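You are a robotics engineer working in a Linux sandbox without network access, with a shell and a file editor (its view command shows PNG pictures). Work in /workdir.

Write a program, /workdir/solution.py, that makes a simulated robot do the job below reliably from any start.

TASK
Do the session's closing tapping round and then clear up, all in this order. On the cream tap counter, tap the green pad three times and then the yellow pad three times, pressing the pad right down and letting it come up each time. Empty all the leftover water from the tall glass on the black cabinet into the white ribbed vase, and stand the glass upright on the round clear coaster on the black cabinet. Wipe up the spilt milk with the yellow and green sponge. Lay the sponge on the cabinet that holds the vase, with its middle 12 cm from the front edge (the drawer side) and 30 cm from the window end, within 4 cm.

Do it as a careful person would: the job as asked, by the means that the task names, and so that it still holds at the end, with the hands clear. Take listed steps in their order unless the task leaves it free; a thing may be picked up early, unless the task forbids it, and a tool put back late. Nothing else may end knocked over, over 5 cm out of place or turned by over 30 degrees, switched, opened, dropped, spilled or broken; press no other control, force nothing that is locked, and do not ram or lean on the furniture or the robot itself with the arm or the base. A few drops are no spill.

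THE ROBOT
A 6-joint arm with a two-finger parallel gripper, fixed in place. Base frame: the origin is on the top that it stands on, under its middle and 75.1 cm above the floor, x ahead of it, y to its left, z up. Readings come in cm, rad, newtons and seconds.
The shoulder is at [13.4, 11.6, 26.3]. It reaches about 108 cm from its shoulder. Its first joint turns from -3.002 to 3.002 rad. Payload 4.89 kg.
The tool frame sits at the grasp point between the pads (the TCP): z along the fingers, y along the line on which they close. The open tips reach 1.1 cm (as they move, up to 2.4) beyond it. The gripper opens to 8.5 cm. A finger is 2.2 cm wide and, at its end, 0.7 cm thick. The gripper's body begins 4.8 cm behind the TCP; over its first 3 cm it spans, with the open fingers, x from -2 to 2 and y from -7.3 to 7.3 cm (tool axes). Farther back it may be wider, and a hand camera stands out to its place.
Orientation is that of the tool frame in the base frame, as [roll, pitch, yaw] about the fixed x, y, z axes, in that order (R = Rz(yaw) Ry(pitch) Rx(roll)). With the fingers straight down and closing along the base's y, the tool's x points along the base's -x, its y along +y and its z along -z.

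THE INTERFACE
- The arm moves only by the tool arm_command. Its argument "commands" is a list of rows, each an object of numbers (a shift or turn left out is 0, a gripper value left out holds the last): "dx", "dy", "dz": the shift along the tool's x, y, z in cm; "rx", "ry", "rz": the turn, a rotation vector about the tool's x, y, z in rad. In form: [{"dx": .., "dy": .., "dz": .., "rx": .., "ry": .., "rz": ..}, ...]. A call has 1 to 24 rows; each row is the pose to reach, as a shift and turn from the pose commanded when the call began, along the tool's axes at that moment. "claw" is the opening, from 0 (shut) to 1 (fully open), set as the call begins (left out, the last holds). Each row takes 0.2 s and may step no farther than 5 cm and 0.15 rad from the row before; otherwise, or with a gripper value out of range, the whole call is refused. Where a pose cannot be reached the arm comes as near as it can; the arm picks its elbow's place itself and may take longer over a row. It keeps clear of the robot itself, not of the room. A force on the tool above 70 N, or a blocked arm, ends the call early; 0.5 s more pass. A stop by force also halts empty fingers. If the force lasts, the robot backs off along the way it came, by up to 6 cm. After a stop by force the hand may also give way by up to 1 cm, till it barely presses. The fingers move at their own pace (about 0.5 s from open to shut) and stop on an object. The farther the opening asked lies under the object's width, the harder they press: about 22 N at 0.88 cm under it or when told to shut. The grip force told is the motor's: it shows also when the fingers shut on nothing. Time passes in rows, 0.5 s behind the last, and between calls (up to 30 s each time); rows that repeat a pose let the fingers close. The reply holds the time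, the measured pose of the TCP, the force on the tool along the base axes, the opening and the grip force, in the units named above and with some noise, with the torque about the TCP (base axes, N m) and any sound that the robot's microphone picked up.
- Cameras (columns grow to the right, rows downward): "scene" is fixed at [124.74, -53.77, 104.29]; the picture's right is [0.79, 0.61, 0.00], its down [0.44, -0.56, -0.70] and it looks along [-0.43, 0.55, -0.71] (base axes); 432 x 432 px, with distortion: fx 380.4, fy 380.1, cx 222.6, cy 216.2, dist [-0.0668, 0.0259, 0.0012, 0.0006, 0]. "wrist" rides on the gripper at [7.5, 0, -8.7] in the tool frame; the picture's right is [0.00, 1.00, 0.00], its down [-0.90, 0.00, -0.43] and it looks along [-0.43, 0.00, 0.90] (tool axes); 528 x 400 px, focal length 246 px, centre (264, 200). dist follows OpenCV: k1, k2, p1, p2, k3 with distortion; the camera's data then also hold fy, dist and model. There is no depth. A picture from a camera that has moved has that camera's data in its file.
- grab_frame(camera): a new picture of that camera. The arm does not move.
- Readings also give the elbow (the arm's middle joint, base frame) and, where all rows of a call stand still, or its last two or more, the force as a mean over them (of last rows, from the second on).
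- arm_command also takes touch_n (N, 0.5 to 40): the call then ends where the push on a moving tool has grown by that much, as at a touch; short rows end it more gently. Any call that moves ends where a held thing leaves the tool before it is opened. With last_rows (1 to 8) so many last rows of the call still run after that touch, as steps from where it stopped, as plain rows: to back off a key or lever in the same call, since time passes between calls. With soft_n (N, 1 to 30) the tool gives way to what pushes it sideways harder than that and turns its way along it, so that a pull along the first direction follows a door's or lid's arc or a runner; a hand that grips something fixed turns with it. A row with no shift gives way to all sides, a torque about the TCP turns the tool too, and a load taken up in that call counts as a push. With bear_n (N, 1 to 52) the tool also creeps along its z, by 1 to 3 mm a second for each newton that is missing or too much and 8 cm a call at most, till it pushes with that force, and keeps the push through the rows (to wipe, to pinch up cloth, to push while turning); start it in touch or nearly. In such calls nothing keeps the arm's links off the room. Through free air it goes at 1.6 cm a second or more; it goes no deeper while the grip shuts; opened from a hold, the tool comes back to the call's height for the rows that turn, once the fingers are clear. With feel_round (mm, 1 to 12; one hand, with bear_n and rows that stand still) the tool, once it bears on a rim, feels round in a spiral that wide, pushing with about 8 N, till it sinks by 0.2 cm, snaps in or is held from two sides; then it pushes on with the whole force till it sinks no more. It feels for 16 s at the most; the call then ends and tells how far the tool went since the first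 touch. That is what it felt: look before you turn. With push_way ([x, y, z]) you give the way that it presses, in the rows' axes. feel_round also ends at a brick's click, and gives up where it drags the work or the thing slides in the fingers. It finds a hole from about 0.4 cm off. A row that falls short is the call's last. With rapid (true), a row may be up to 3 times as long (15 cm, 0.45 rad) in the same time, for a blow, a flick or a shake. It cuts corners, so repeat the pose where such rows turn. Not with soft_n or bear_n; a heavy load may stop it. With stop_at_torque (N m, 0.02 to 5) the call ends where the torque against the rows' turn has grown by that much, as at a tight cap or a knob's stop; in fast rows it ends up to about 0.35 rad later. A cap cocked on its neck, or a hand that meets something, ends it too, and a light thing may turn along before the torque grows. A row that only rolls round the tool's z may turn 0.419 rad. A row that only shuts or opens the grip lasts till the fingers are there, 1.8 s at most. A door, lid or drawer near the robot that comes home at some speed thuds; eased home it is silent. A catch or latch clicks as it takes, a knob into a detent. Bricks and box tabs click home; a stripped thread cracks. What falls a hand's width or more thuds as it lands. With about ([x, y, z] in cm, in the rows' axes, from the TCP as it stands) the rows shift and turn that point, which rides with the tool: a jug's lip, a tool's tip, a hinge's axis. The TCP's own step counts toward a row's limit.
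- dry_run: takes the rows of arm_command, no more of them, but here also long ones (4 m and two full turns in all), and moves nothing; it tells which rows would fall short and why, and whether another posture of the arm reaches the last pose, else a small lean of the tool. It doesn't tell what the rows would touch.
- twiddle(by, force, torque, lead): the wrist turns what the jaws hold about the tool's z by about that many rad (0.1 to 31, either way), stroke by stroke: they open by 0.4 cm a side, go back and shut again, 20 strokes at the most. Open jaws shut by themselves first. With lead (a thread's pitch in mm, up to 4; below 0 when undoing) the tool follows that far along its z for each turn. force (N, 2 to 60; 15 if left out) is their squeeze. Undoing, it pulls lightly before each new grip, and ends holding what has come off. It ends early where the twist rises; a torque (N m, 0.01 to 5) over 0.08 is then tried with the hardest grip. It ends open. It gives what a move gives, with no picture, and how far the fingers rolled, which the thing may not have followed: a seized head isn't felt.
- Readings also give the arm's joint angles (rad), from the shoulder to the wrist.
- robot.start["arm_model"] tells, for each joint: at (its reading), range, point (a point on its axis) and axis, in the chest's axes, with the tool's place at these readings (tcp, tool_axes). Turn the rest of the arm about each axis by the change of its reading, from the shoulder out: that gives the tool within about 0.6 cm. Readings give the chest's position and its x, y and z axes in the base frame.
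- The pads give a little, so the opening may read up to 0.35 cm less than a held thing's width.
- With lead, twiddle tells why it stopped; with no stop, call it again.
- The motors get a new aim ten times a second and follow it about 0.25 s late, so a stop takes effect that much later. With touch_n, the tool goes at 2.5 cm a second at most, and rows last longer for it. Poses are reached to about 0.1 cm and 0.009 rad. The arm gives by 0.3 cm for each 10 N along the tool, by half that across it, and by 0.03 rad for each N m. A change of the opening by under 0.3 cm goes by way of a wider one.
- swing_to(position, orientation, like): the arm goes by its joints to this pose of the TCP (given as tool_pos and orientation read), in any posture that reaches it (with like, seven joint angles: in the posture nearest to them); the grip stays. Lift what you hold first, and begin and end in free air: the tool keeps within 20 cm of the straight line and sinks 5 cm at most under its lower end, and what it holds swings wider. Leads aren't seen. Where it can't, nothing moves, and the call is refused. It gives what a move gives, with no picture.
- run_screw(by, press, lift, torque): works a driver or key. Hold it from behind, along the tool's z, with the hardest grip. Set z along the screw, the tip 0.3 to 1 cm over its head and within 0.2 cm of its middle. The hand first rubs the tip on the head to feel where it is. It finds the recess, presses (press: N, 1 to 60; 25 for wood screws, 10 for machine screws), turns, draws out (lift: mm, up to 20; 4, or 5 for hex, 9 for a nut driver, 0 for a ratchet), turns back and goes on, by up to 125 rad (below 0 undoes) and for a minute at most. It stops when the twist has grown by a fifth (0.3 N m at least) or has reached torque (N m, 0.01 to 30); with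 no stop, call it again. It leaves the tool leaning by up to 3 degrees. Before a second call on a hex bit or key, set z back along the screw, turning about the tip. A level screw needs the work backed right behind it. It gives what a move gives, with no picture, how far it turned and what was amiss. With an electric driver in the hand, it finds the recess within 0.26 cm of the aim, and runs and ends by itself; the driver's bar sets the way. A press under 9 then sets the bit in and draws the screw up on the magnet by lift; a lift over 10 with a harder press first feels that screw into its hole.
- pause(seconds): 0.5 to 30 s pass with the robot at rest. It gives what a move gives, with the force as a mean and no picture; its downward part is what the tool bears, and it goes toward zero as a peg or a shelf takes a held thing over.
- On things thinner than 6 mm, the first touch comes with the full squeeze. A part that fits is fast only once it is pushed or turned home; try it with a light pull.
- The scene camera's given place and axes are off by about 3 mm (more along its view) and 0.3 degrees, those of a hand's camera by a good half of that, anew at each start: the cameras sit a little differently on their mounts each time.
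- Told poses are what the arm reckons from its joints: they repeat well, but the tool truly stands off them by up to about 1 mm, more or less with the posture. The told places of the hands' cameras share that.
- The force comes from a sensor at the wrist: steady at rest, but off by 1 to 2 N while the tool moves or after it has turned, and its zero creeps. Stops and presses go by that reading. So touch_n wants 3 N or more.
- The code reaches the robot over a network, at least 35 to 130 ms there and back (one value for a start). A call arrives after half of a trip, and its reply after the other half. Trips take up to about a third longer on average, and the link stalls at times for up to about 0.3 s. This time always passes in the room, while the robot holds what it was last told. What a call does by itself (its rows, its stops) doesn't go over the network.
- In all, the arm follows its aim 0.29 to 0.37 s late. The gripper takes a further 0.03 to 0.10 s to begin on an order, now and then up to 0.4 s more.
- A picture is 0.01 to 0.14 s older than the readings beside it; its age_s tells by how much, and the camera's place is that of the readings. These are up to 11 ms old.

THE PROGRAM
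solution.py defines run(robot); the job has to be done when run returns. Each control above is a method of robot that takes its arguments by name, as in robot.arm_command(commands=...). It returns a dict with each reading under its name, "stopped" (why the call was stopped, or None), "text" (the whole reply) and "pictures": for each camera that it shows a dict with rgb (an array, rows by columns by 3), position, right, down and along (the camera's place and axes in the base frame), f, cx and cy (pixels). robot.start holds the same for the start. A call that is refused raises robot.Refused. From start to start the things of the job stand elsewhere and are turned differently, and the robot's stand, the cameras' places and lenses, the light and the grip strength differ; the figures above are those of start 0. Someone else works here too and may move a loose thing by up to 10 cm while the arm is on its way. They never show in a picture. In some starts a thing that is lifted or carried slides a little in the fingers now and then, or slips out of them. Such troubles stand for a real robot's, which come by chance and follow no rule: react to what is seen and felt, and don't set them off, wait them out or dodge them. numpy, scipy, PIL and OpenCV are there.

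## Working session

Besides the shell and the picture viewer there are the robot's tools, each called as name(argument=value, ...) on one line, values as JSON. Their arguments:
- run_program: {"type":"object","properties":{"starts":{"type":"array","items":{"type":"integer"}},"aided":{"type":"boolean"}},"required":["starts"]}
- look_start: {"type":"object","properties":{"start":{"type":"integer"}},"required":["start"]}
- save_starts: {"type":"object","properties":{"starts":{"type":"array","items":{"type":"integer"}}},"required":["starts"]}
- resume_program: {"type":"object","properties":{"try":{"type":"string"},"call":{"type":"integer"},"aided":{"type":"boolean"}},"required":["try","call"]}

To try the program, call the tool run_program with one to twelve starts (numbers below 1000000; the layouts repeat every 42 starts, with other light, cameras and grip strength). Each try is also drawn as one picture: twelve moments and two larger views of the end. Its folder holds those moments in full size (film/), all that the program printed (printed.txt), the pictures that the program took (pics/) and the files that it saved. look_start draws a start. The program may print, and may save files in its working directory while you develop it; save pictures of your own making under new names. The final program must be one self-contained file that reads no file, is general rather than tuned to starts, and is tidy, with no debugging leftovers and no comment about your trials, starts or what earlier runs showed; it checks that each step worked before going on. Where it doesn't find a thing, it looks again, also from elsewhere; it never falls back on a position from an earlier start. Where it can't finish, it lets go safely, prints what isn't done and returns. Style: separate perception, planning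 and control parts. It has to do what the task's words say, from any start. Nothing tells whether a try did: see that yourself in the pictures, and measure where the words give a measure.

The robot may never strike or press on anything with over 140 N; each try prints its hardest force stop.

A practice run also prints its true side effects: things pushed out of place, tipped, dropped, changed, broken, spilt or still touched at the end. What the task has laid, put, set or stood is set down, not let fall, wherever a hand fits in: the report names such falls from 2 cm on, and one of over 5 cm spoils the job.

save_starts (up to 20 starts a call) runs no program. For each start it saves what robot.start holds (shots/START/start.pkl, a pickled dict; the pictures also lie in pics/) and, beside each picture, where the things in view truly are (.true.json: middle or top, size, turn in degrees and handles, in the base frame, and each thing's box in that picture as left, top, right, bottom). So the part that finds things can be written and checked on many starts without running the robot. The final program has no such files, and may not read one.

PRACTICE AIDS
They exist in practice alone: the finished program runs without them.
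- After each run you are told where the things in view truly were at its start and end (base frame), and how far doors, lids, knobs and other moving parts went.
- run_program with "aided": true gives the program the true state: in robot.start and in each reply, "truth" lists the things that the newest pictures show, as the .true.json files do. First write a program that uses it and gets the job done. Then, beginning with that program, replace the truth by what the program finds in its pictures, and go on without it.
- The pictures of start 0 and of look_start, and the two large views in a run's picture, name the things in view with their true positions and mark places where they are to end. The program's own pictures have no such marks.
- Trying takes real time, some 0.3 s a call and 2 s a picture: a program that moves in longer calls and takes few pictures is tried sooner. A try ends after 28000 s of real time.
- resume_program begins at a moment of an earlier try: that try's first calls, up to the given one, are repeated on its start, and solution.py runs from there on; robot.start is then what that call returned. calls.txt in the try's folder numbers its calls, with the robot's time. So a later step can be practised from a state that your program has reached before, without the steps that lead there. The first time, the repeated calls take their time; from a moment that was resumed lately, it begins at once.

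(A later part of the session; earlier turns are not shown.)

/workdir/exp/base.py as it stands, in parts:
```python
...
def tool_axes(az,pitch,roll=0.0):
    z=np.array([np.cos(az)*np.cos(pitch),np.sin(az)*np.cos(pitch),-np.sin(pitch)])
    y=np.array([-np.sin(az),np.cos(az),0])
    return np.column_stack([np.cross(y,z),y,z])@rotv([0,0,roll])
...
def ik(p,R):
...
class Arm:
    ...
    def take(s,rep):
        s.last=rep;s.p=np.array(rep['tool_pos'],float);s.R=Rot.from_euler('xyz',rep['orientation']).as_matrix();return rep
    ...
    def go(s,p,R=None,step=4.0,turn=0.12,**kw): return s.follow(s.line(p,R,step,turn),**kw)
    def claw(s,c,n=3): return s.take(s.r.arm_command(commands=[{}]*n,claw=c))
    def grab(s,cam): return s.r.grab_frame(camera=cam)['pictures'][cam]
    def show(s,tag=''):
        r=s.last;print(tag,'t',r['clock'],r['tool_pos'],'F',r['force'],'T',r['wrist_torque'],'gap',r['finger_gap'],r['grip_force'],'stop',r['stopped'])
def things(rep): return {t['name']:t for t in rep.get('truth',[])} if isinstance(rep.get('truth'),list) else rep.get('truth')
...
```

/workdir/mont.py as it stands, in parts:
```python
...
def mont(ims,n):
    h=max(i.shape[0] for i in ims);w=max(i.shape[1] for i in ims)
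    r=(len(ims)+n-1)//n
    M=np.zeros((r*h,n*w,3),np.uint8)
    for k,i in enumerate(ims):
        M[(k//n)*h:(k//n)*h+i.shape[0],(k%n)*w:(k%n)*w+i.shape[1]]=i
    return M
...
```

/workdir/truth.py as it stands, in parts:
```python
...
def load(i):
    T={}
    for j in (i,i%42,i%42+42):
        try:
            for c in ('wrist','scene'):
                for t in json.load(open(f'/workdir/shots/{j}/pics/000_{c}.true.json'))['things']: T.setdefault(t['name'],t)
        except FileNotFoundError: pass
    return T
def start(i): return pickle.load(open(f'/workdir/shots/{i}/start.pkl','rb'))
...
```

```bash
cd /workdir/runs/006_start0; ls . pics film; head -c 5500 printed.txt; grep -A1 "^green tapping pad t" printed.txt | cut -c1-110 | paste - - | cut -c19-160; cd /workdir; python3 -c "
import pickle,cv2,mont
P=pickle.load(open('runs/006_start0/pics.pkl','rb'))
cv2.imwrite('tmp/a.png',mont.mont([p['rgb'][...,::-1] for p in P],3))"
```

```text
.:
calls.txt
film
film.png
pics
pics.pkl
printed.txt
solution.py

film:
00_0s.png
01_7s.png
02_18s.png
03_24s.png
04_29s.png
05_41s.png
06_47s.png
07_58s.png
08_63s.png
09_69s.png
10_81s.png
11_83s.png

pics:
000_scene.json
000_scene.png
000_wrist.json
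000_wrist.png
002_wrist.json
002_wrist.png
004_wrist.json
004_wrist.png
007_wrist.json
007_wrist.png
009_wrist.json
009_wrist.png
012_wrist.json
012_wrist.png
014_wrist.json
014_wrist.png
017_wrist.json
017_wrist.png
096_wrist.json
096_wrist.png
<class 'list'> [{'name': 'green tapping pad', 'centre': [45.9, -4.0, 4.3], 'handles': [[45.9, -4.0, 4.9]], 'moves': 'slides', 'axis': [0.0, 0.0, -1.0], 'now': -0.0, 'shut_open': [0.0, 0.6]}, {'name': 'yellow tapping pad', 'centre': [52.9, -4.0, 4.3], 'handles': [[52.9, -4.0, 4.9]], 'moves': 'slides', 'axis': [0.0,
[-0.56511475 -0.04019501  1.3201      1.27905424  1.56944993 -0.56352267] [-0.567, -0.042, 0.0, 1.321, 1.281, 1.569, -0.565]
[-0.1388675   0.24481758  1.24794214  1.22930316  1.60717833 -0.13404653]
3.0540194511413574 ['stopped', 'text', 'clock', 'tool_pos', 'orientation', 'force', 'wrist_torque', 'finger_gap', 'grip_force', 'joint angles', 'elbow', "joints allow a turn about the tool's z of", 'chest position', 'chest axes', 'truth', 'pictures'] []
 t 2.0 [59.99, 5.0, 44.59] F [0.1, -0.7, -0.1] T [0.07, 0.0, -0.06] gap 8.52 0.1 stop None
[59.95026767  5.         44.63492161] [-0.14, 0.243, 0.0, 1.251, 1.234, 1.611, -0.131]
1.4366004467010498
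None
2.396721839904785 ['stopped', 'text', 'clock', 'tool_pos', 'orientation', 'force', 'wrist_torque', 'finger_gap', 'grip_force', 'joint angles', 'elbow', 'out of reach, approached as far as the arm can', "joints allow a turn about the tool's z of", 'chest position', 'chest axes', 'truth', 'pictures'] []
 t 4.1 [79.0, 5.06, 44.6] F [0.1, -0.2, 0.2] T [0.0, 0.02, -0.04] gap 8.52 0.0 stop None
[84.95026767  5.         44.63492161] [-0.106, 0.984, 0.0, 0.03, 0.75, 1.595, -0.101]
0.984027624130249
[-0.42037029  0.12972806  1.61090665  1.70286125  1.427054   -1.82873777]
4.266199588775635 ['stopped', 'text', 'clock', 'tool_pos', 'orientation', 'force', 'wrist_torque', 'finger_gap', 'grip_force', 'joint angles', 'elbow', "joints allow a turn about the tool's z of", 'chest position', 'chest axes', 'truth', 'pictures'] []
 t 7.5 [61.52, -6.51, 37.5] F [1.8, 0.5, 0.0] T [0.0, 0.06, -0.04] gap 8.52 0.0 stop None
[61.43114805 -6.4131117  37.50619158] [-0.424, 0.133, 0.0, 1.609, 1.702, 1.426, -1.836]
1.7593390941619873
[-0.07619491 -0.24807857  2.16105002  2.17516443  1.50708307 -0.23294003]
3.662313461303711 ['stopped', 'text', 'clock', 'tool_pos', 'orientation', 'force', 'wrist_torque', 'finger_gap', 'grip_force', 'joint angles', 'elbow', "joints allow a turn about the tool's z of", 'chest position', 'chest axes', 'truth', 'pictures'] []
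 t 10.4 [49.37, 11.61, 33.62] F [0.2, 0.0, 0.2] T [0.01, 0.02, -0.01] gap 8.52 0.1 stop None
[49.41671754 11.56945292 33.61233624] [-0.079, -0.251, 0.0, 2.164, 2.178, 1.506, -0.236]
1.0764269828796387
[-0.01617011  0.53734268  1.36187868  2.01610713  1.5175626  -0.42546514]
2.991083860397339 ['stopped', 'text', 'clock', 'tool_pos', 'orientation', 'force', 'wrist_torque', 'finger_gap', 'grip_force', 'joint angles', 'elbow', "joints allow a turn about the tool's z of", 'chest position', 'chest axes', 'truth', 'pictures'] []
 t 12.8 [77.81, 13.42, 27.22] F [0.6, -0.1, 0.2] T [0.05, 0.01, -0.02] gap 8.52 0.1 stop None
[77.83513589 13.42787195 27.33186206] [-0.019, 0.541, 0.0, 1.358, 2.007, 1.513, -0.429]
1.6250104904174805
[ 0.12648922  0.31029625  1.83385397  1.92632262  1.65528948 -0.36426632]
2.7735040187835693 ['stopped', 'text', 'clock', 'tool_pos', 'orientation', 'force', 'wrist_torque', 'finger_gap', 'grip_force', 'joint angles', 'elbow', "joints allow a turn about the tool's z of", 'chest position', 'chest axes', 'truth', 'pictures'] []
 t 15.0 [54.62, 17.54, 19.68] F [1.2, -0.8, -0.5] T [0.12, 0.09, -0.09] gap 8.52 0.1 stop None
[54.63755756 17.53350924 19.80125543] [0.126, 0.307, 0.0, 1.841, 1.939, 1.658, -0.365]
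1.350907325744629
clock: 15.0
tool_pos: [54.62, 17.54, 19.68]
orientation: [-3.137, -0.227, -2.643]
force: [1.2, -0.8, -0.5]
wrist_torque: [0.12, 0.09, -0.09]
finger_gap: 8.52
grip_force: 0.1
joint angles: [0.126, 0.307, 0.0, 1.841, 1.939, 1.658, -0.365]
elbow: [18.71, 2.3, 66.79]
joints allow a turn about the tool's z of: [3.316, -2.618]
chest position: [-0.02, 0.01, 26.3]
chest axes: [[1.0, 0.0, 0.0], [0.0, 1.0, 0.0], [0.0, 0.0, 1.0]]
would fall short: row 1 (row 1: joint 3 at its end (1 is at the shoulder); short by 64.2 cm and 0.0 rad; no clear posture reaches the last pose from here)
above t 18.4 [45.93, -4.12, 8.95] F [0.0, 0.0, 0.1] T [0.0, -0.03, -0.01] gap 0.0 17.6 stop None
green tapping pad t 21.6 [45.85, -3.98, 7.7] F [-0.5, 0.3, 0.0] T [-0.04, -0.08, 0.0] gap 0.0 18.3 stop None
[] [('green tapping pad', -0.0), ('yellow tapping pad', -0.0), ('counter pointer', 0.0), ('red tapping pad', -0.0), ('zero button', -0.0)]
green tapping pad t 23.6 [45.92, -4.09, 7.6] F [-0.1, -0.1, -0.2] T [0.02, -0.04, 0.0] gap 0.0 18.1 stop None
[] [('green tapping pad', -0.0), ('yellow tapping pad', -0.0), ('counter pointer', 0.0), ('red tapping pad', -0.0), ('zero button', -0.0)]
green tapping pad t 25.5 [45.93, -3.91, 7.5] F [-0.5, -0.2, 0.3] T [0.02, -0.08, 0.0] gap 0.0 17.9 stop None
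[] [('green tapping pad', -0.0), ('yellow tapping pad', -0.0), ('counter pointer', 0.0), ('red tapping pad', -0.0), ('zero button', -0.0)]
green tapping pad t 27.5 [45.9, -4.05, 7.39] F [-0.4, -0.2, 0.1] T [0.03, -0.06, 0.0] gap 0.0 17.2 stop None
[] [('green tapping pad', -0.0), ('yellow tapping pad', -0.0), ('counter pointer', 0.0), ('red tapping pad', -0.0), ('zero button', -0.0)]
green tapping pad t 29.4 [45.83, -3.97, 7.29] F [-0.3, -0.2, 0.3] T [0.01, -0.05, -0.01] gap 0.0 12.1 stop None
[] [('green tapping pad', 0.01), ('yellow tapping pad', -0.0), ('counter pointer', 0.0), ('red tapping pad', -0.0), ('zero button', -0.0)]
green t 21.6 [45.85, -3.98, 7.7] F [-0.5, 0.3, 0.0] T [-0.04, -0.08, 0.0] gap 0.0 18.3 stop None	[] [('green tapping pad', -0.0), ('yellow tapping p
t 23.6 [45.92, -4.09, 7.6] F [-0.1, -0.1, -0.2] T [0.02, -0.04, 0.0] gap 0.0 18.1 stop None	[] [('green tapping pad', -0.0), ('yellow tapping 
t 25.5 [45.93, -3.91, 7.5] F [-0.5, -0.2, 0.3] T [0.02, -0.08, 0.0] gap 0.0 17.9 stop None	[] [('green tapping pad', -0.0), ('yellow tapping p
t 27.5 [45.9, -4.05, 7.39] F [-0.4, -0.2, 0.1] T [0.03, -0.06, 0.0] gap 0.0 17.2 stop None	[] [('green tapping pad', -0.0), ('yellow tapping p
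t 29.4 [45.83, -3.97, 7.29] F [-0.3, -0.2, 0.3] T [0.01, -0.05, -0.01] gap 0.0 12.1 stop Non	[] [('green tapping pad', 0.01), ('yellow tapping
t 31.4 [45.89, -4.05, 7.22] F [-0.1, 0.1, 0.4] T [-0.08, 0.0, -0.02] gap 0.0 12.1 stop None	[] [('green tapping pad', 0.1), ('yellow tapping p
t 33.3 [46.01, -3.99, 7.11] F [-0.1, 0.2, 0.8] T [0.02, -0.09, -0.01] gap 0.0 12.5 stop None	[] [('green tapping pad', 0.19), ('yellow tapping
t 35.3 [45.85, -3.99, 7.02] F [-0.7, 0.2, 0.9] T [-0.02, -0.02, -0.02] gap 0.0 12.0 stop Non	[] [('green tapping pad', 0.27), ('yellow tapping
t 37.2 [45.84, -3.97, 6.89] F [-0.4, 0.0, 0.9] T [-0.01, -0.07, -0.02] gap 0.0 12.3 stop Non	[] [('green tapping pad', 0.41), ('yellow tapping
t 39.2 [45.97, -4.02, 6.82] F [-0.9, -0.5, 1.3] T [-0.04, -0.05, -0.01] gap 0.0 12.5 stop No	[] [('green tapping pad', 0.48), ('yellow tapping
t 41.1 [45.86, -3.97, 6.71] F [-0.6, -0.1, 2.5] T [0.05, -0.06, -0.01] gap 0.0 11.6 stop Non	[] [('green tapping pad', 0.6), ('yellow tapping 
t 43.1 [45.87, -4.0, 6.71] F [-2.1, 1.9, 3.7] T [-0.02, 0.01, 0.01] gap 0.0 11.7 stop None	[] [('green tapping pad', 0.6), ('yellow tapping pa
t 45.1 [45.88, -3.99, 6.69] F [-6.4, 0.9, 10.1] T [-0.01, 0.07, -0.01] gap 0.0 12.4 stop Non	[] [('green tapping pad', 0.6), ('yellow tapping 
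t 47.0 [45.88, -3.98, 6.67] F [-7.8, 1.8, 18.8] T [0.06, 0.24, -0.01] gap 0.0 12.4 stop None	[] [('green tapping pad', 0.6), ('yellow tapping 
t 49.0 [45.88, -4.0, 6.67] F [-11.1, 2.4, 31.1] T [0.07, 0.23, -0.16] gap 0.0 12.1 stop None	[] [('green tapping pad', 0.6), ('yellow tapping 
```

View /workdir/tmp/a.png

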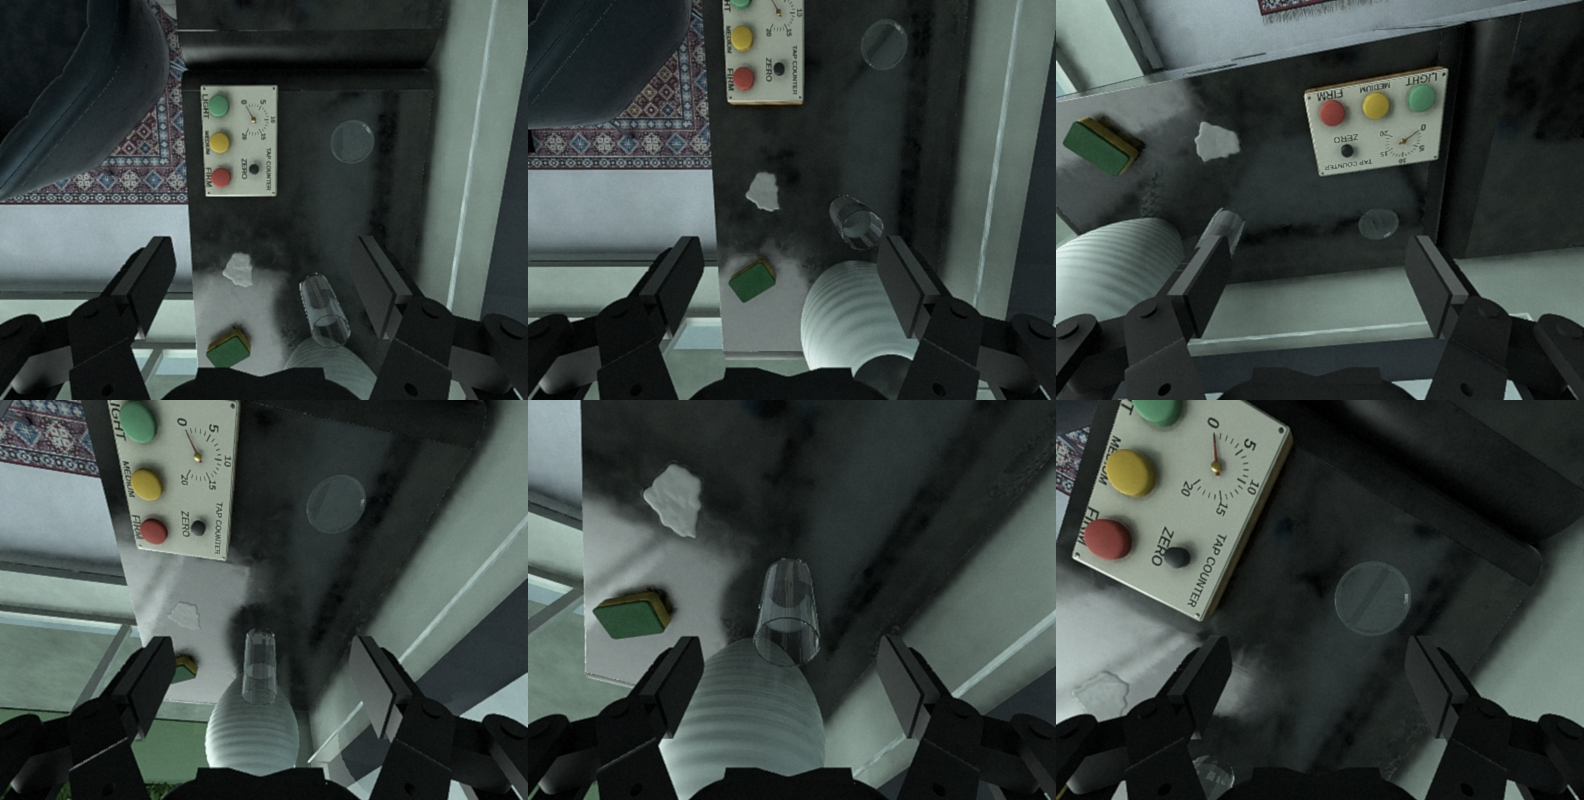

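```bash
cd /workdir; cat > geo.py <<'E'
import numpy as np,cv2,truth
def project(cam,P):
    d=np.asarray(P,float)-cam['position'];z=d@cam['along'];x=d@cam['right']/z;y=d@cam['down']/z
    if 'dist' in cam and cam['dist'] is not None:
        k1,k2,p1,p2,k3=cam['dist'];r=x*x+y*y;k=1+r*(k1+r*(k2+r*k3))
        x,y=x*k+2*p1*x*y+p2*(r+2*x*x),y*k+p1*(r+2*y*y)+2*p2*x*y
    return np.stack([cam['cx']+cam['f']*x,cam['cy']+cam.get('fy',cam['f'])*y],-1)
def cab(i):
    T=truth.load(i)
    if 'right cabinet top' in T: c=T['right cabinet top']
    else: c={'top':[{14:82.9,40:82.9}[i%42],13,0],'yaw':0}
    a=np.radians(c['yaw'])
    return np.array(c['top'],float),np.array([[np.cos(a),-np.sin(a),0],[np.sin(a),np.cos(a),0],[0,0,1]])
def warp(cam,P):
    uv=project(cam,P).astype(np.float32)
    return cv2.remap(np.ascontiguousarray(cam['rgb'][...,::-1]),uv[...,0],uv[...,1],cv2.INTER_CUBIC)
E
python3 - <<'E'
import numpy as np,cv2,truth,geo,mont
# plane sweep for the case's front face
ids=[i for i in range(60) if i%42 not in(14,40)]
cams=[(truth.start(i)['pictures']['scene'],)+geo.cab(i) for i in ids]
u,z=np.meshgrid(np.arange(-70,70,0.25),np.arange(60,-5,-0.25))
ims=[]
for v in (20,23,26,29):
    acc=0;n=0
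    for cam,o,R in cams:
        im=geo.warp(cam,np.stack([u,u*0+v,z],-1)@R.T+o).astype(float);m=im.sum(2,keepdims=True)>0;acc=acc+im;n=n+m
    im=(acc/np.maximum(n,1)).astype(np.uint8);cv2.putText(im,f'v={v}',(5,20),0,0.6,(0,255,255),1);ims.append(im)
u,v=np.meshgrid(np.arange(-70,70,0.25),np.arange(35,-35,-0.25))
L=np.array([geo.warp(cam,np.stack([u,v,u*0],-1)@R.T+o) for cam,o,R in cams])
ims.append(np.clip(np.median(L,0)*2,0,255).astype(np.uint8))
import pickle
P=pickle.load(open('runs/006_start0/pics.pkl','rb'));o,R=geo.cab(0)
ims.append(np.clip(geo.warp(P[0],np.stack([u,v,u*0],-1)@R.T+o)*2.,0,255).astype(np.uint8))
for im in ims[-2:]:
    for a,b in ((-46,-26),(46,-26),(46,26),(-46,26)): cv2.drawMarker(im,(int((a+70)*4),int((35-b)*4)),(0,0,255),0,8)
cv2.imwrite('tmp/a.png',cv2.resize(mont.mont(ims,2),None,fx=1.5,fy=1.5,interpolation=cv2.INTER_CUBIC))
E
```

```text
(no output)
```

View /workdir/tmp/a.png

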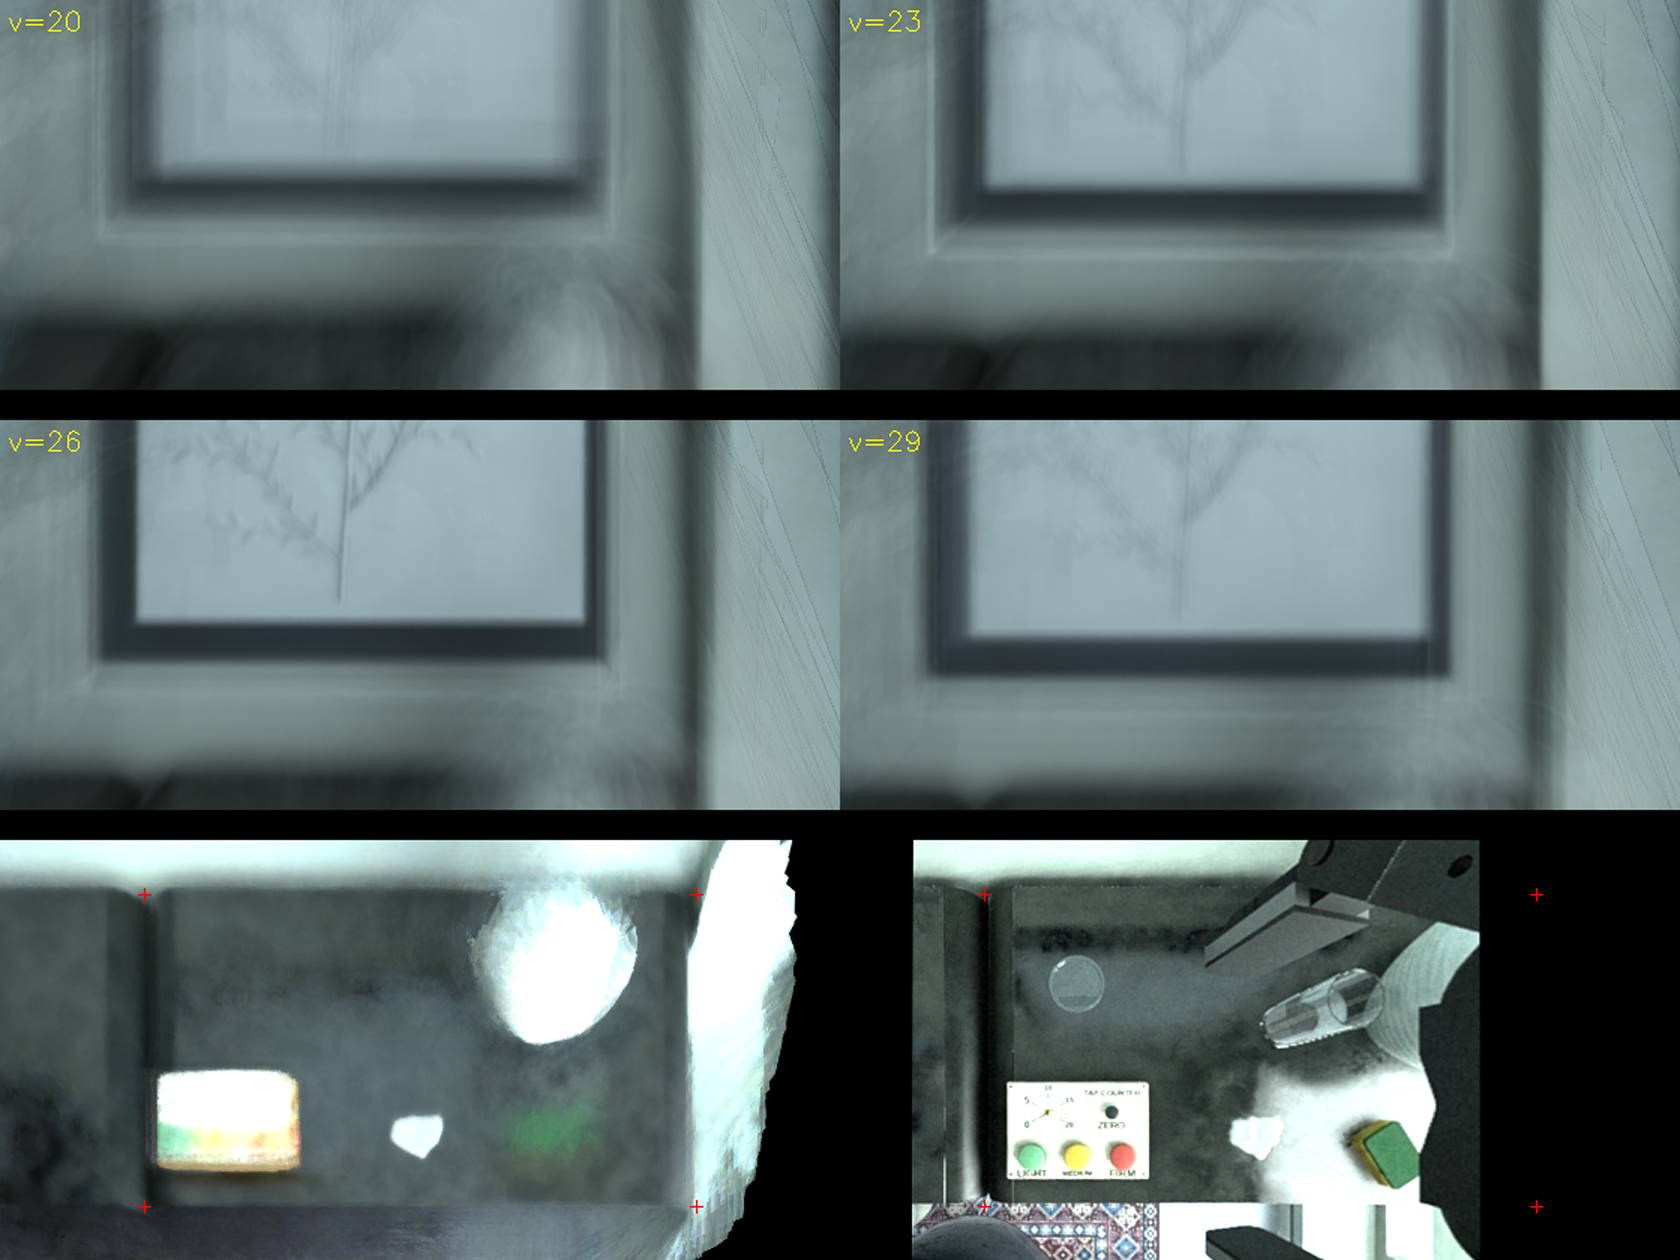

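```bash
cd /workdir; python3 - <<'E'
import numpy as np,cv2,truth,geo,mont
ids=[i for i in range(60) if i%42 not in(14,40)]
cams=[(truth.start(i)['pictures'][c],)+geo.cab(i) for i in ids for c in ('scene','wrist')]
def ridge(cam):
    g=cam['rgb'].astype(np.float32).mean(2);return np.clip(g-cv2.medianBlur(g,5),-10,10)
def samp(cam,im,P):
    uv=geo.project(cam,P).astype(np.float32);ok=((P-cam['position'])@cam['along'])>1
    return cv2.remap(im,uv[...,0],uv[...,1],cv2.INTER_LINEAR)*ok
v,z=np.meshgrid(np.arange(17,31,0.1),np.arange(24,12,-0.1));A=0
u2,v2=np.meshgrid(np.arange(-62,-48,0.1),np.arange(30,18,-0.1));B=0;C=0
for cam,o,R in cams:
    r=ridge(cam)
    for u in range(-45,20,4): A=A+samp(cam,r,np.stack([v*0+u,v,z],-1)@R.T+o)
    for zz in range(22,50,2):
        B=B+samp(cam,r,np.stack([u2,v2,v2*0+zz],-1)@R.T+o);C=C+samp(cam,r,np.stack([u2+87,v2,v2*0+zz],-1)@R.T+o)
k=np.unravel_index(A.argmax(),A.shape);print('bottom edge',v[k],z[k])
k=np.unravel_index(B.argmax(),A.shape);print('left',u2[k],v2[k])
k=np.unravel_index(C.argmax(),A.shape);print('right',u2[k]+87,v2[k])
# vase profile: average in a vertical plane facing each camera
s,z=np.meshgrid(np.arange(-14,14,0.1),np.arange(31,-2,-0.1))
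ims=[]
for i in (12,15,21):
    cam=truth.start(i)['pictures']['scene'];c=np.array(truth.load(i)['ribbed vase']['centre']);c[2]=0
    d=c-cam['position'];t=np.array([d[1],-d[0],0]);t/=np.linalg.norm(t)
    ims.append(geo.warp(cam,c+s[...,None]*t+z[...,None]*[0,0,1]))
x,y=np.meshgrid(np.arange(-14,14,0.1),np.arange(14,-14,-0.1))
for i in (18,22,26):
    cam=truth.start(i)['pictures']['scene'];c=np.array(truth.load(i)['ribbed vase']['centre']);c[2]=27.2
    im=geo.warp(cam,c+np.stack([x,y,x*0],-1))
    for r in (4,5,6): cv2.circle(im,(140,140),r*10,(0,0,255),1)
    ims.append(im)
cv2.imwrite('tmp/a.png',mont.mont(ims,6))
E
```

```text
bottom edge 21.800000000000068 18.39999999999992
left -54.39999999999989 22.19999999999989
right 31.600000000000094 21.899999999999885
```

View /workdir/tmp/a.png

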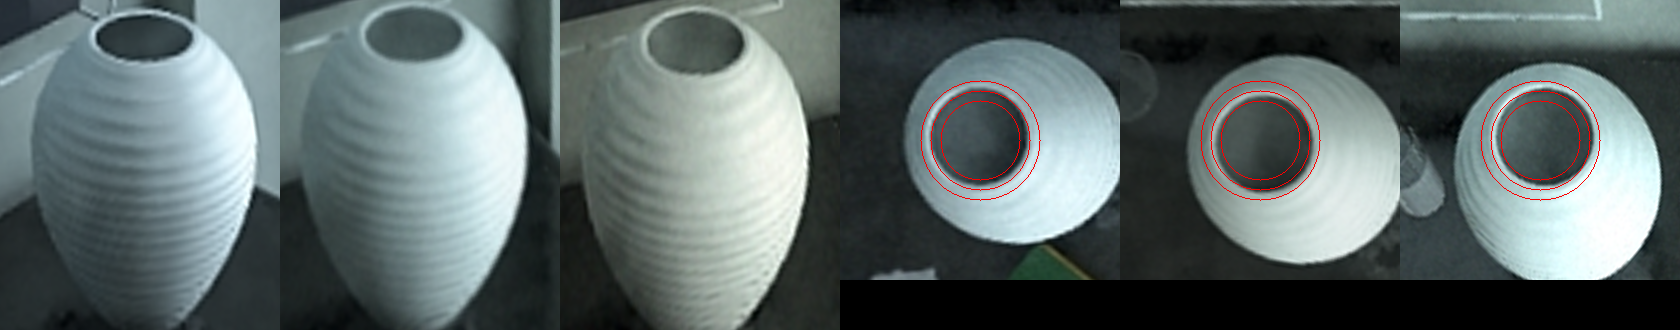

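```bash
cd /workdir; cat > exp/e2.py <<'E'
def run(robot):
    A=Arm(robot);T=things(robot.start)
    g=np.array(T['tall glass']['centre']);g[2]=0
    pics=[]
    az=0.35;al=np.radians(25);R=tool_axes(az,al);h=np.array([np.cos(az),np.sin(az),0])
    A.go([60,5,45],tool_axes(0,1.0));A.go(g-14*h+[0,0,30],R)
    for b,z in ((14,18),(14,11),(7,11)):
        print(ik(g-b*h+[0,0,z],R));A.go(g-b*h+[0,0,z],R);A.show();pics.append(A.grab('wrist'))
    A.go(g-0.3*h+[0,0,10.5],R,step=1,touch_n=3);A.show('at');pics.append(A.grab('wrist'))
    A.take(robot.pause(seconds=2));A.show('empty')
    A.claw(0,6);A.show('shut');print(things(A.last).get('tall glass'))
    A.go(A.p+[0,0,4],step=0.7);A.show('lift')
    for k in range(3):A.take(robot.pause(seconds=2));A.show('held')
    print(things(A.last).get('tall glass'));pics.append(A.grab('wrist'));pics.append(A.grab('scene'))
    A.go(A.p-[0,0,6],step=0.3,touch_n=4);A.show('down');A.claw(1,5);A.show('open');print(things(A.last).get('tall glass'))
    A.go(A.p-10*h,step=2);A.go(A.p+[0,0,30]);A.go([55,0,50],tool_axes(0.9,0.4));A.show();print(A.last['joint angles'])
    R=tool_axes(0.9,0.4,np.pi);q=np.array(A.last['joint angles'])
    like=q.copy();like[4]-=np.pi;like[5]*=-1
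    t=time.time();rep=A.take(robot.swing_to(position=[55,0,50],orientation=Rot.from_matrix(R).as_euler('xyz').tolist(),like=like.tolist()));print(time.time()-t,rep['text'])
    al=np.radians(15);R=tool_axes(az,al,np.pi)
    A.go(g-14*h+[0,0,30],R)
    for b,z in ((14,18),(12,9),(6,9)):
        A.go(g-b*h+[0,0,z],R);A.show();print(A.last['joint angles']);pics.append(A.grab('wrist'))
    A.go(g+[0,0,8.5],R,step=1,touch_n=3);A.show('at');A.claw(0,6);A.show('shut')
    A.go(A.p+[0,0,4],step=0.7);A.show('lift');pics.append(A.grab('wrist'));pics.append(A.grab('scene'))
    pickle.dump(pics,open('pics.pkl','wb'))
    A.go(A.p-[0,0,6],step=0.3,touch_n=4);A.show('down');A.claw(1,5);A.go(A.p-10*h,step=2)
E
cat exp/base.py exp/e2.py > solution.py
```

```text
(no output)
```

run_program(starts=[0], aided=true)

```text
start 0: the program ran to its end; ended at 67 s after 39 calls; force stops 0; side effects: sponge was laid on the spill, not wiped over it; picture: runs/007_start0/film.png
truly, at the start (base frame, cm): green tapping pad middle [45.9, -4.0, 4.3], slid to -0.0 (shut 0.0, open 0.6); yellow tapping pad middle [52.9, -4.0, 4.3], slid to -0.0 (shut 0.0, open 0.6); tall glass middle [86.4, 16.8, 7.9], turned -34.0 degrees; ribbed vase middle [104.4, 17.9, 13.6], turned 0.0 degrees; glass coaster middle [52.7, 23.7, 0.5], turned 66.0 degrees; sponge middle [103.0, -4.0, 1.6]; right cabinet top top [82.9, 13.0, 0.0], turned 0.0 degrees
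truly, at the end (base frame, cm): green tapping pad middle [46.4, -4.0, 4.3], slid to -0.0 (shut 0.0, open 0.6); yellow tapping pad middle [53.4, -3.9, 4.3], slid to -0.0 (shut 0.0, open 0.6); tall glass middle [86.5, 16.9, 7.9], turned -33.0 degrees; ribbed vase middle [104.4, 17.9, 13.6], turned 0.0 degrees; sponge middle [103.0, -4.0, 1.6]; right cabinet top top [82.9, 13.0, 0.0], turned 0.0 degrees; zero button middle [58.6, 3.0, 4.2], slid to -0.0 (shut 0.0, open 0.6); red tapping pad middle [60.4, -3.8, 4.3], slid to -0.0 (shut 0.0, open 0.6); tap counter middle [53.4, 0.1, 1.8], turned 1.0 degrees; right cabinet upper drawer middle [82.9, 7.0, -22.7], slid to 0.0 (shut 0.0, open 40.0)
truly, parts that move: green tapping pad slides from 0 (shut) to 6 (open) mm: -0 at the start, -0 to -0 on the way, -0 at the end; yellow tapping pad slides from 0 (shut) to 6 (open) mm: -0 at the start, -0 to -0 on the way, -0 at the end; zero button slides from 0 (shut) to 6 (open) mm: -0 at the start, -0 to -0 on the way, -0 at the end; red tapping pad slides from 0 (shut) to 6 (open) mm: -0 at the start, -0 to -0 on the way, -0 at the end; counter pointer turns from 0 (shut) to 243 (open) degrees: 0 at the start, 0 to 0 on the way, 0 at the end; right cabinet upper drawer slides from 0 (shut) to 400 (open) mm: 0 at the start, 0 to 0 on the way, 0 at the end
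 6.67 21.7 stop None
held t 25.4 [86.13, 16.67, 14.37] F [-0.2, 0.0, -6.8] T [0.05, -0.1, -0.03] gap 6.67 21.7 stop None
{'name': 'tall glass', 'centre': [86.5, 16.9, 11.7], 'size': [6.9, 6.8, 15.8], 'yaw': -33.0, 'tilt': 0, 'foot_top_z': [3.8, 19.7]}
down t 29.2 [86.17, 16.67, 10.54] F [-0.2, -0.4, -3.0] T [-0.06, 0.13, 0.05] gap 6.67 21.3 stop stopped in row 15: the force on the tool changed by as much as was asked; the commanded pose now lies on the row's line, as far along as the tool got
open t 31.1 [86.17, 16.66, 10.54] F [0.7, 0.1, 0.4] T [-0.06, 0.1, 0.04] gap 8.52 0.0 stop None
{'name': 'tall glass', 'centre': [86.5, 16.9, 7.9], 'size': [6.9, 6.8, 15.8], 'yaw': -33.0, 'tilt': 0, 'foot_top_z': [0.0, 15.8]}
 t 37.1 [55.05, -0.03, 49.9] F [1.1, 0.0, 0.7] T [-0.03, 0.04, 0.12] gap 8.52 0.1 stop None
[-0.813, -0.281, 0.0, 1.977, 1.393, 0.415, -1.908]
5.341514825820923 clock: 41.5
tool_pos: [55.03, -0.04, 49.97]
orientation: [-3.14, -1.175, 0.901]
force: [0.2, -0.4, 1.9]
wrist_torque: [-0.35, 0.35, -0.03]
finger_gap: 8.52
grip_force: 0.0
joint angles: [-0.81, -0.272, 0.0, 1.963, 1.365, 0.421, 1.216]
elbow: [-1.39, 8.79, 67.21]
chest position: [-0.02, 0.01, 26.3]
chest axes: [[1.0, 0.0, 0.0], [0.0, 1.0, 0.0], [0.0, 0.0, 1.0]]
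 t 45.2 [73.19, 11.96, 17.97] F [-0.2, 0.0, 2.0] T [-0.24, 0.45, -0.03] gap 8.52 0.0 stop None
[-0.211, 0.885, 0.0, 2.065, 4.213, 1.031, 2.981]
 t 47.3 [74.28, 12.02, 14.84] F [-0.5, 0.3, 1.5] T [-0.24, 0.37, -0.12] gap 8.52 0.1 stop stopped in row 3: the arm was blocked (forearm on something outside); the commanded pose is now the measured one
[-0.206, 0.97, 0.0, 2.007, 4.239, 1.035, 2.983]
 t 49.2 [75.97, 12.33, 14.96] F [-0.8, 0.3, 1.8] T [-0.27, 0.42, -0.13] gap 8.52 0.1 stop stopped in row 3: the arm was blocked (forearm on something outside); the commanded pose is now the measured one
[-0.192, 0.976, 0.0, 1.958, 4.199, 1.049, 2.988]
at t 52.1 [77.97, 12.9, 14.91] F [0.2, -0.2, -0.2] T [0.03, -0.02, 0.02] gap 8.52 0.2 stop stopped in row 4: the arm was blocked (forearm on something outside); the commanded pose is now the measured one
shut t 54.8 [77.98, 12.9, 14.9] F [0.2, -0.1, -0.2] T [0.01, -0.03, 0.03] gap 0.0 17.9 stop None
lift t 56.7 [77.98, 12.89, 18.92] F [0.1, -0.5, -0.2] T [0.04, -0.04, 0.1] gap 0.0 17.9 stop None
down t 62.4 [77.79, 12.6, 14.96] F [0.6, 0.5, 0.4] T [-0.01, 0.07, -0.07] gap 0.0 17.8 stop stopped in row 20: the arm was blocked (forearm on something outside); the commanded pose is now the measured one
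```

```bash
cd /workdir; head -14 runs/007_start0/printed.txt | cut -c1-220; python3 -c "
import pickle,cv2,mont
P=pickle.load(open('runs/007_start0/pics.pkl','rb'))
cv2.imwrite('tmp/a.png',mont.mont([P[i]['rgb'][...,::-1] for i in (0,1,2,4,6,10)],3))"
```

```text
[-0.19205446  0.75998468  2.10053163  3.93282668  1.08426618 -0.24922034]
 t 5.3 [73.25, 11.98, 17.99] F [-0.5, 1.2, 0.3] T [-0.02, 0.01, -0.09] gap 8.52 0.0 stop None
[-0.19205446  0.94414273  2.05081252  4.06726562  1.08426618 -0.24922034]
 t 6.4 [73.29, 11.99, 10.99] F [-0.8, 1.3, 0.7] T [-0.03, 0.03, -0.11] gap 8.52 0.0 stop None
[-0.1219067   0.98711126  1.84635721  3.92197277  1.14615466 -0.21243594]
 t 7.6 [79.79, 14.45, 11.04] F [-0.4, 1.4, 0.5] T [-0.02, 0.02, -0.09] gap 8.52 0.1 stop None
at t 11.0 [86.09, 16.63, 10.47] F [0.0, 0.2, -0.2] T [0.0, -0.02, -0.04] gap 8.52 0.1 stop None
empty t 13.7 [86.09, 16.63, 10.49] F [0.0, -0.2, -0.5] T [0.02, -0.08, 0.0] gap 8.52 0.1 stop None
shut t 15.8 [86.09, 16.59, 10.52] F [-2.2, -1.5, 2.3] T [0.02, -0.03, -0.02] gap 6.72 21.5 stop None
{'name': 'tall glass', 'centre': [86.4, 16.8, 7.9], 'size': [6.9, 6.8, 15.8], 'yaw': -33.0, 'tilt': 0, 'foot_top_z': [0.0, 15.8]}
lift t 17.6 [86.12, 16.67, 14.37] F [-0.3, 0.1, -6.7] T [0.03, -0.07, -0.05] gap 6.67 21.9 stop None
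held t 20.2 [86.13, 16.67, 14.37] F [-0.3, -0.1, -6.4] T [0.03, -0.04, -0.05] gap 6.67 21.8 stop None
held t 22.8 [86.13, 16.67, 14.37] F [-0.4, 0.1, -6.7] T [0.03, -0.09, -0.06] gap 6.67 21.7 stop None
held t 25.4 [86.13, 16.67, 14.37] F [-0.2, 0.0, -6.8] T [0.05, -0.1, -0.03] gap 6.67 21.7 stop None
```

View /workdir/tmp/a.png

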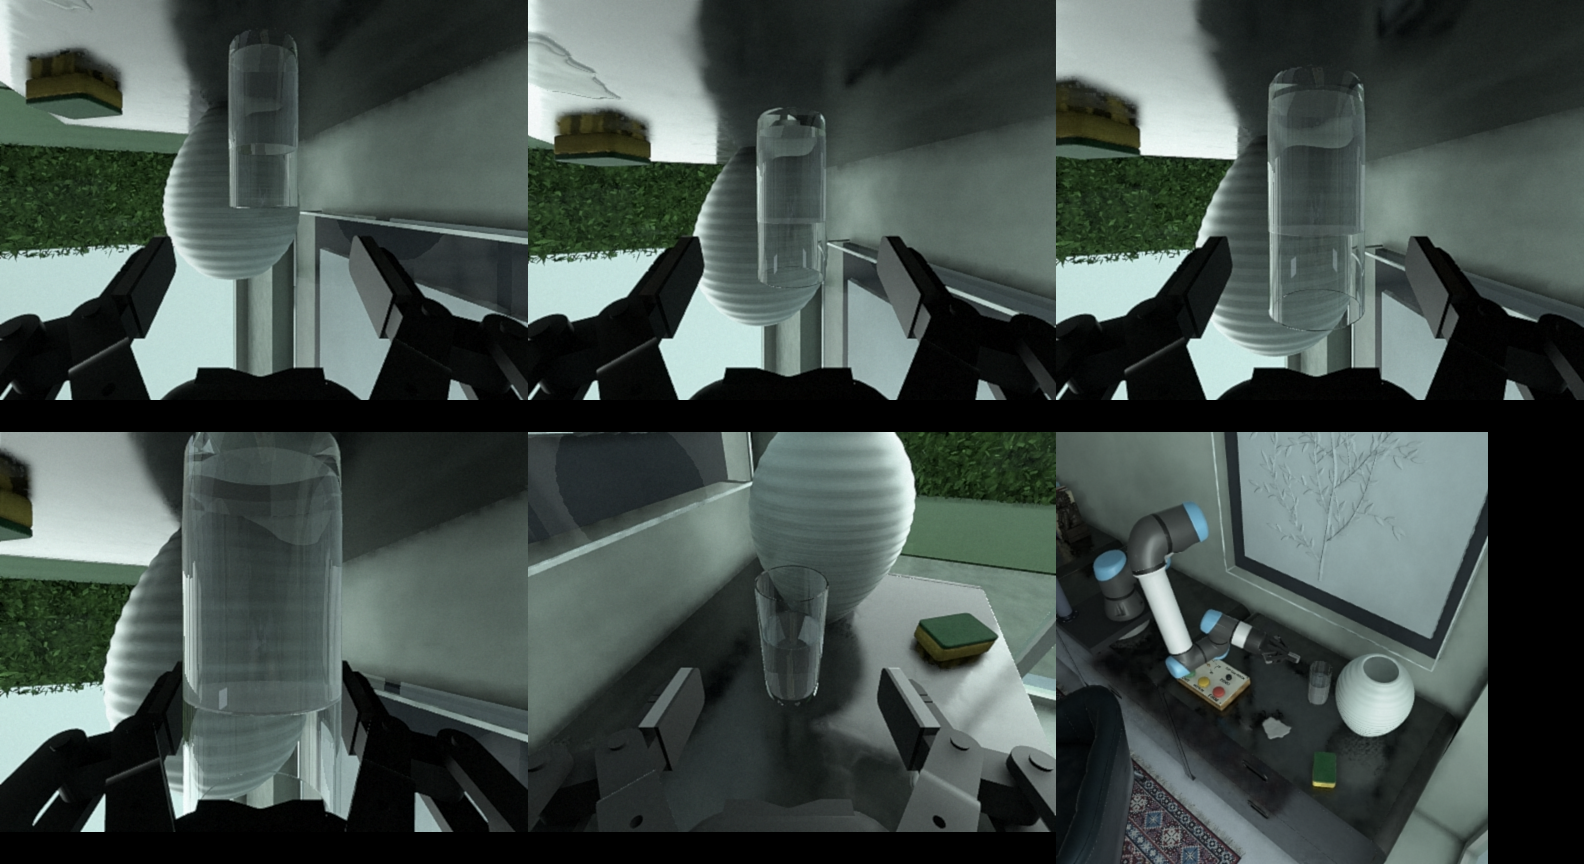

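```bash
cd /workdir; ls runs/007_start0/film; python3 - <<'E'
import pickle,cv2,mont,geo,numpy as np,truth
P=pickle.load(open('runs/007_start0/pics.pkl','rb'))
Z=np.array([0,0,1.])
def pts(q):
    er=np.array([np.cos(q[0]),np.sin(q[0]),0]);et=np.cross(Z,er);d=lambda a:np.sin(a)*er+np.cos(a)*Z
    S=np.array([6,0,26.3]);E=S+42.5*d(q[1]);W1=E+39.2*d(q[1]+q[2]);ph=q[1]+q[2]-q[3]+np.pi/2
    W2=W1+13.3*et;W=W2+10*d(ph);z=np.cos(q[4])*et+np.sin(q[4])*d(ph+np.pi/2)
    return [(S,6),(S+13.8*et,6),(E+13.8*et,6),(E+0.7*et,5.8),(W1,4),(W1-2*et,4),(W2,4),(W2-2*d(ph),4),(W,4),(W-2*z,4),(W+10*z,4),(W+24.2*z,1)]
ims=[]
for cam,q in ((P[10],None),(truth.start(15)['pictures']['scene'],truth.start(15)['joint angles']),(truth.start(2)['pictures']['scene'],truth.start(2)['joint angles'])):
    if q is None:
        import importlib.util;s=importlib.util.spec_from_file_location('b','exp/base.py');b=importlib.util.module_from_spec(s);s.loader.exec_module(b)
        q=b.ik(np.array([77.98,12.89,18.92]),b.tool_axes(.35,np.radians(15),np.pi))
    else: q=np.delete(q,2)
    im=cv2.resize(cam['rgb'][...,::-1],None,fx=2.5,fy=2.5,interpolation=cv2.INTER_CUBIC)
    for p,r in pts(q):
        uv=(geo.project(cam,p)+.5)*2.5;cv2.circle(im,tuple(uv.astype(int).tolist()),int(2.5*r*cam['f']/((p-cam['position'])@cam['along'])),(0,0,255),1)
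    ims.append(im[:750,:620])
cv2.imwrite('tmp/a.png',mont.mont(ims,3))
E
```

```text
00_0s.png
01_5s.png
02_11s.png
03_23s.png
04_26s.png
05_31s.png
06_37s.png
07_44s.png
08_49s.png
09_57s.png
10_62s.png
11_67s.png
```

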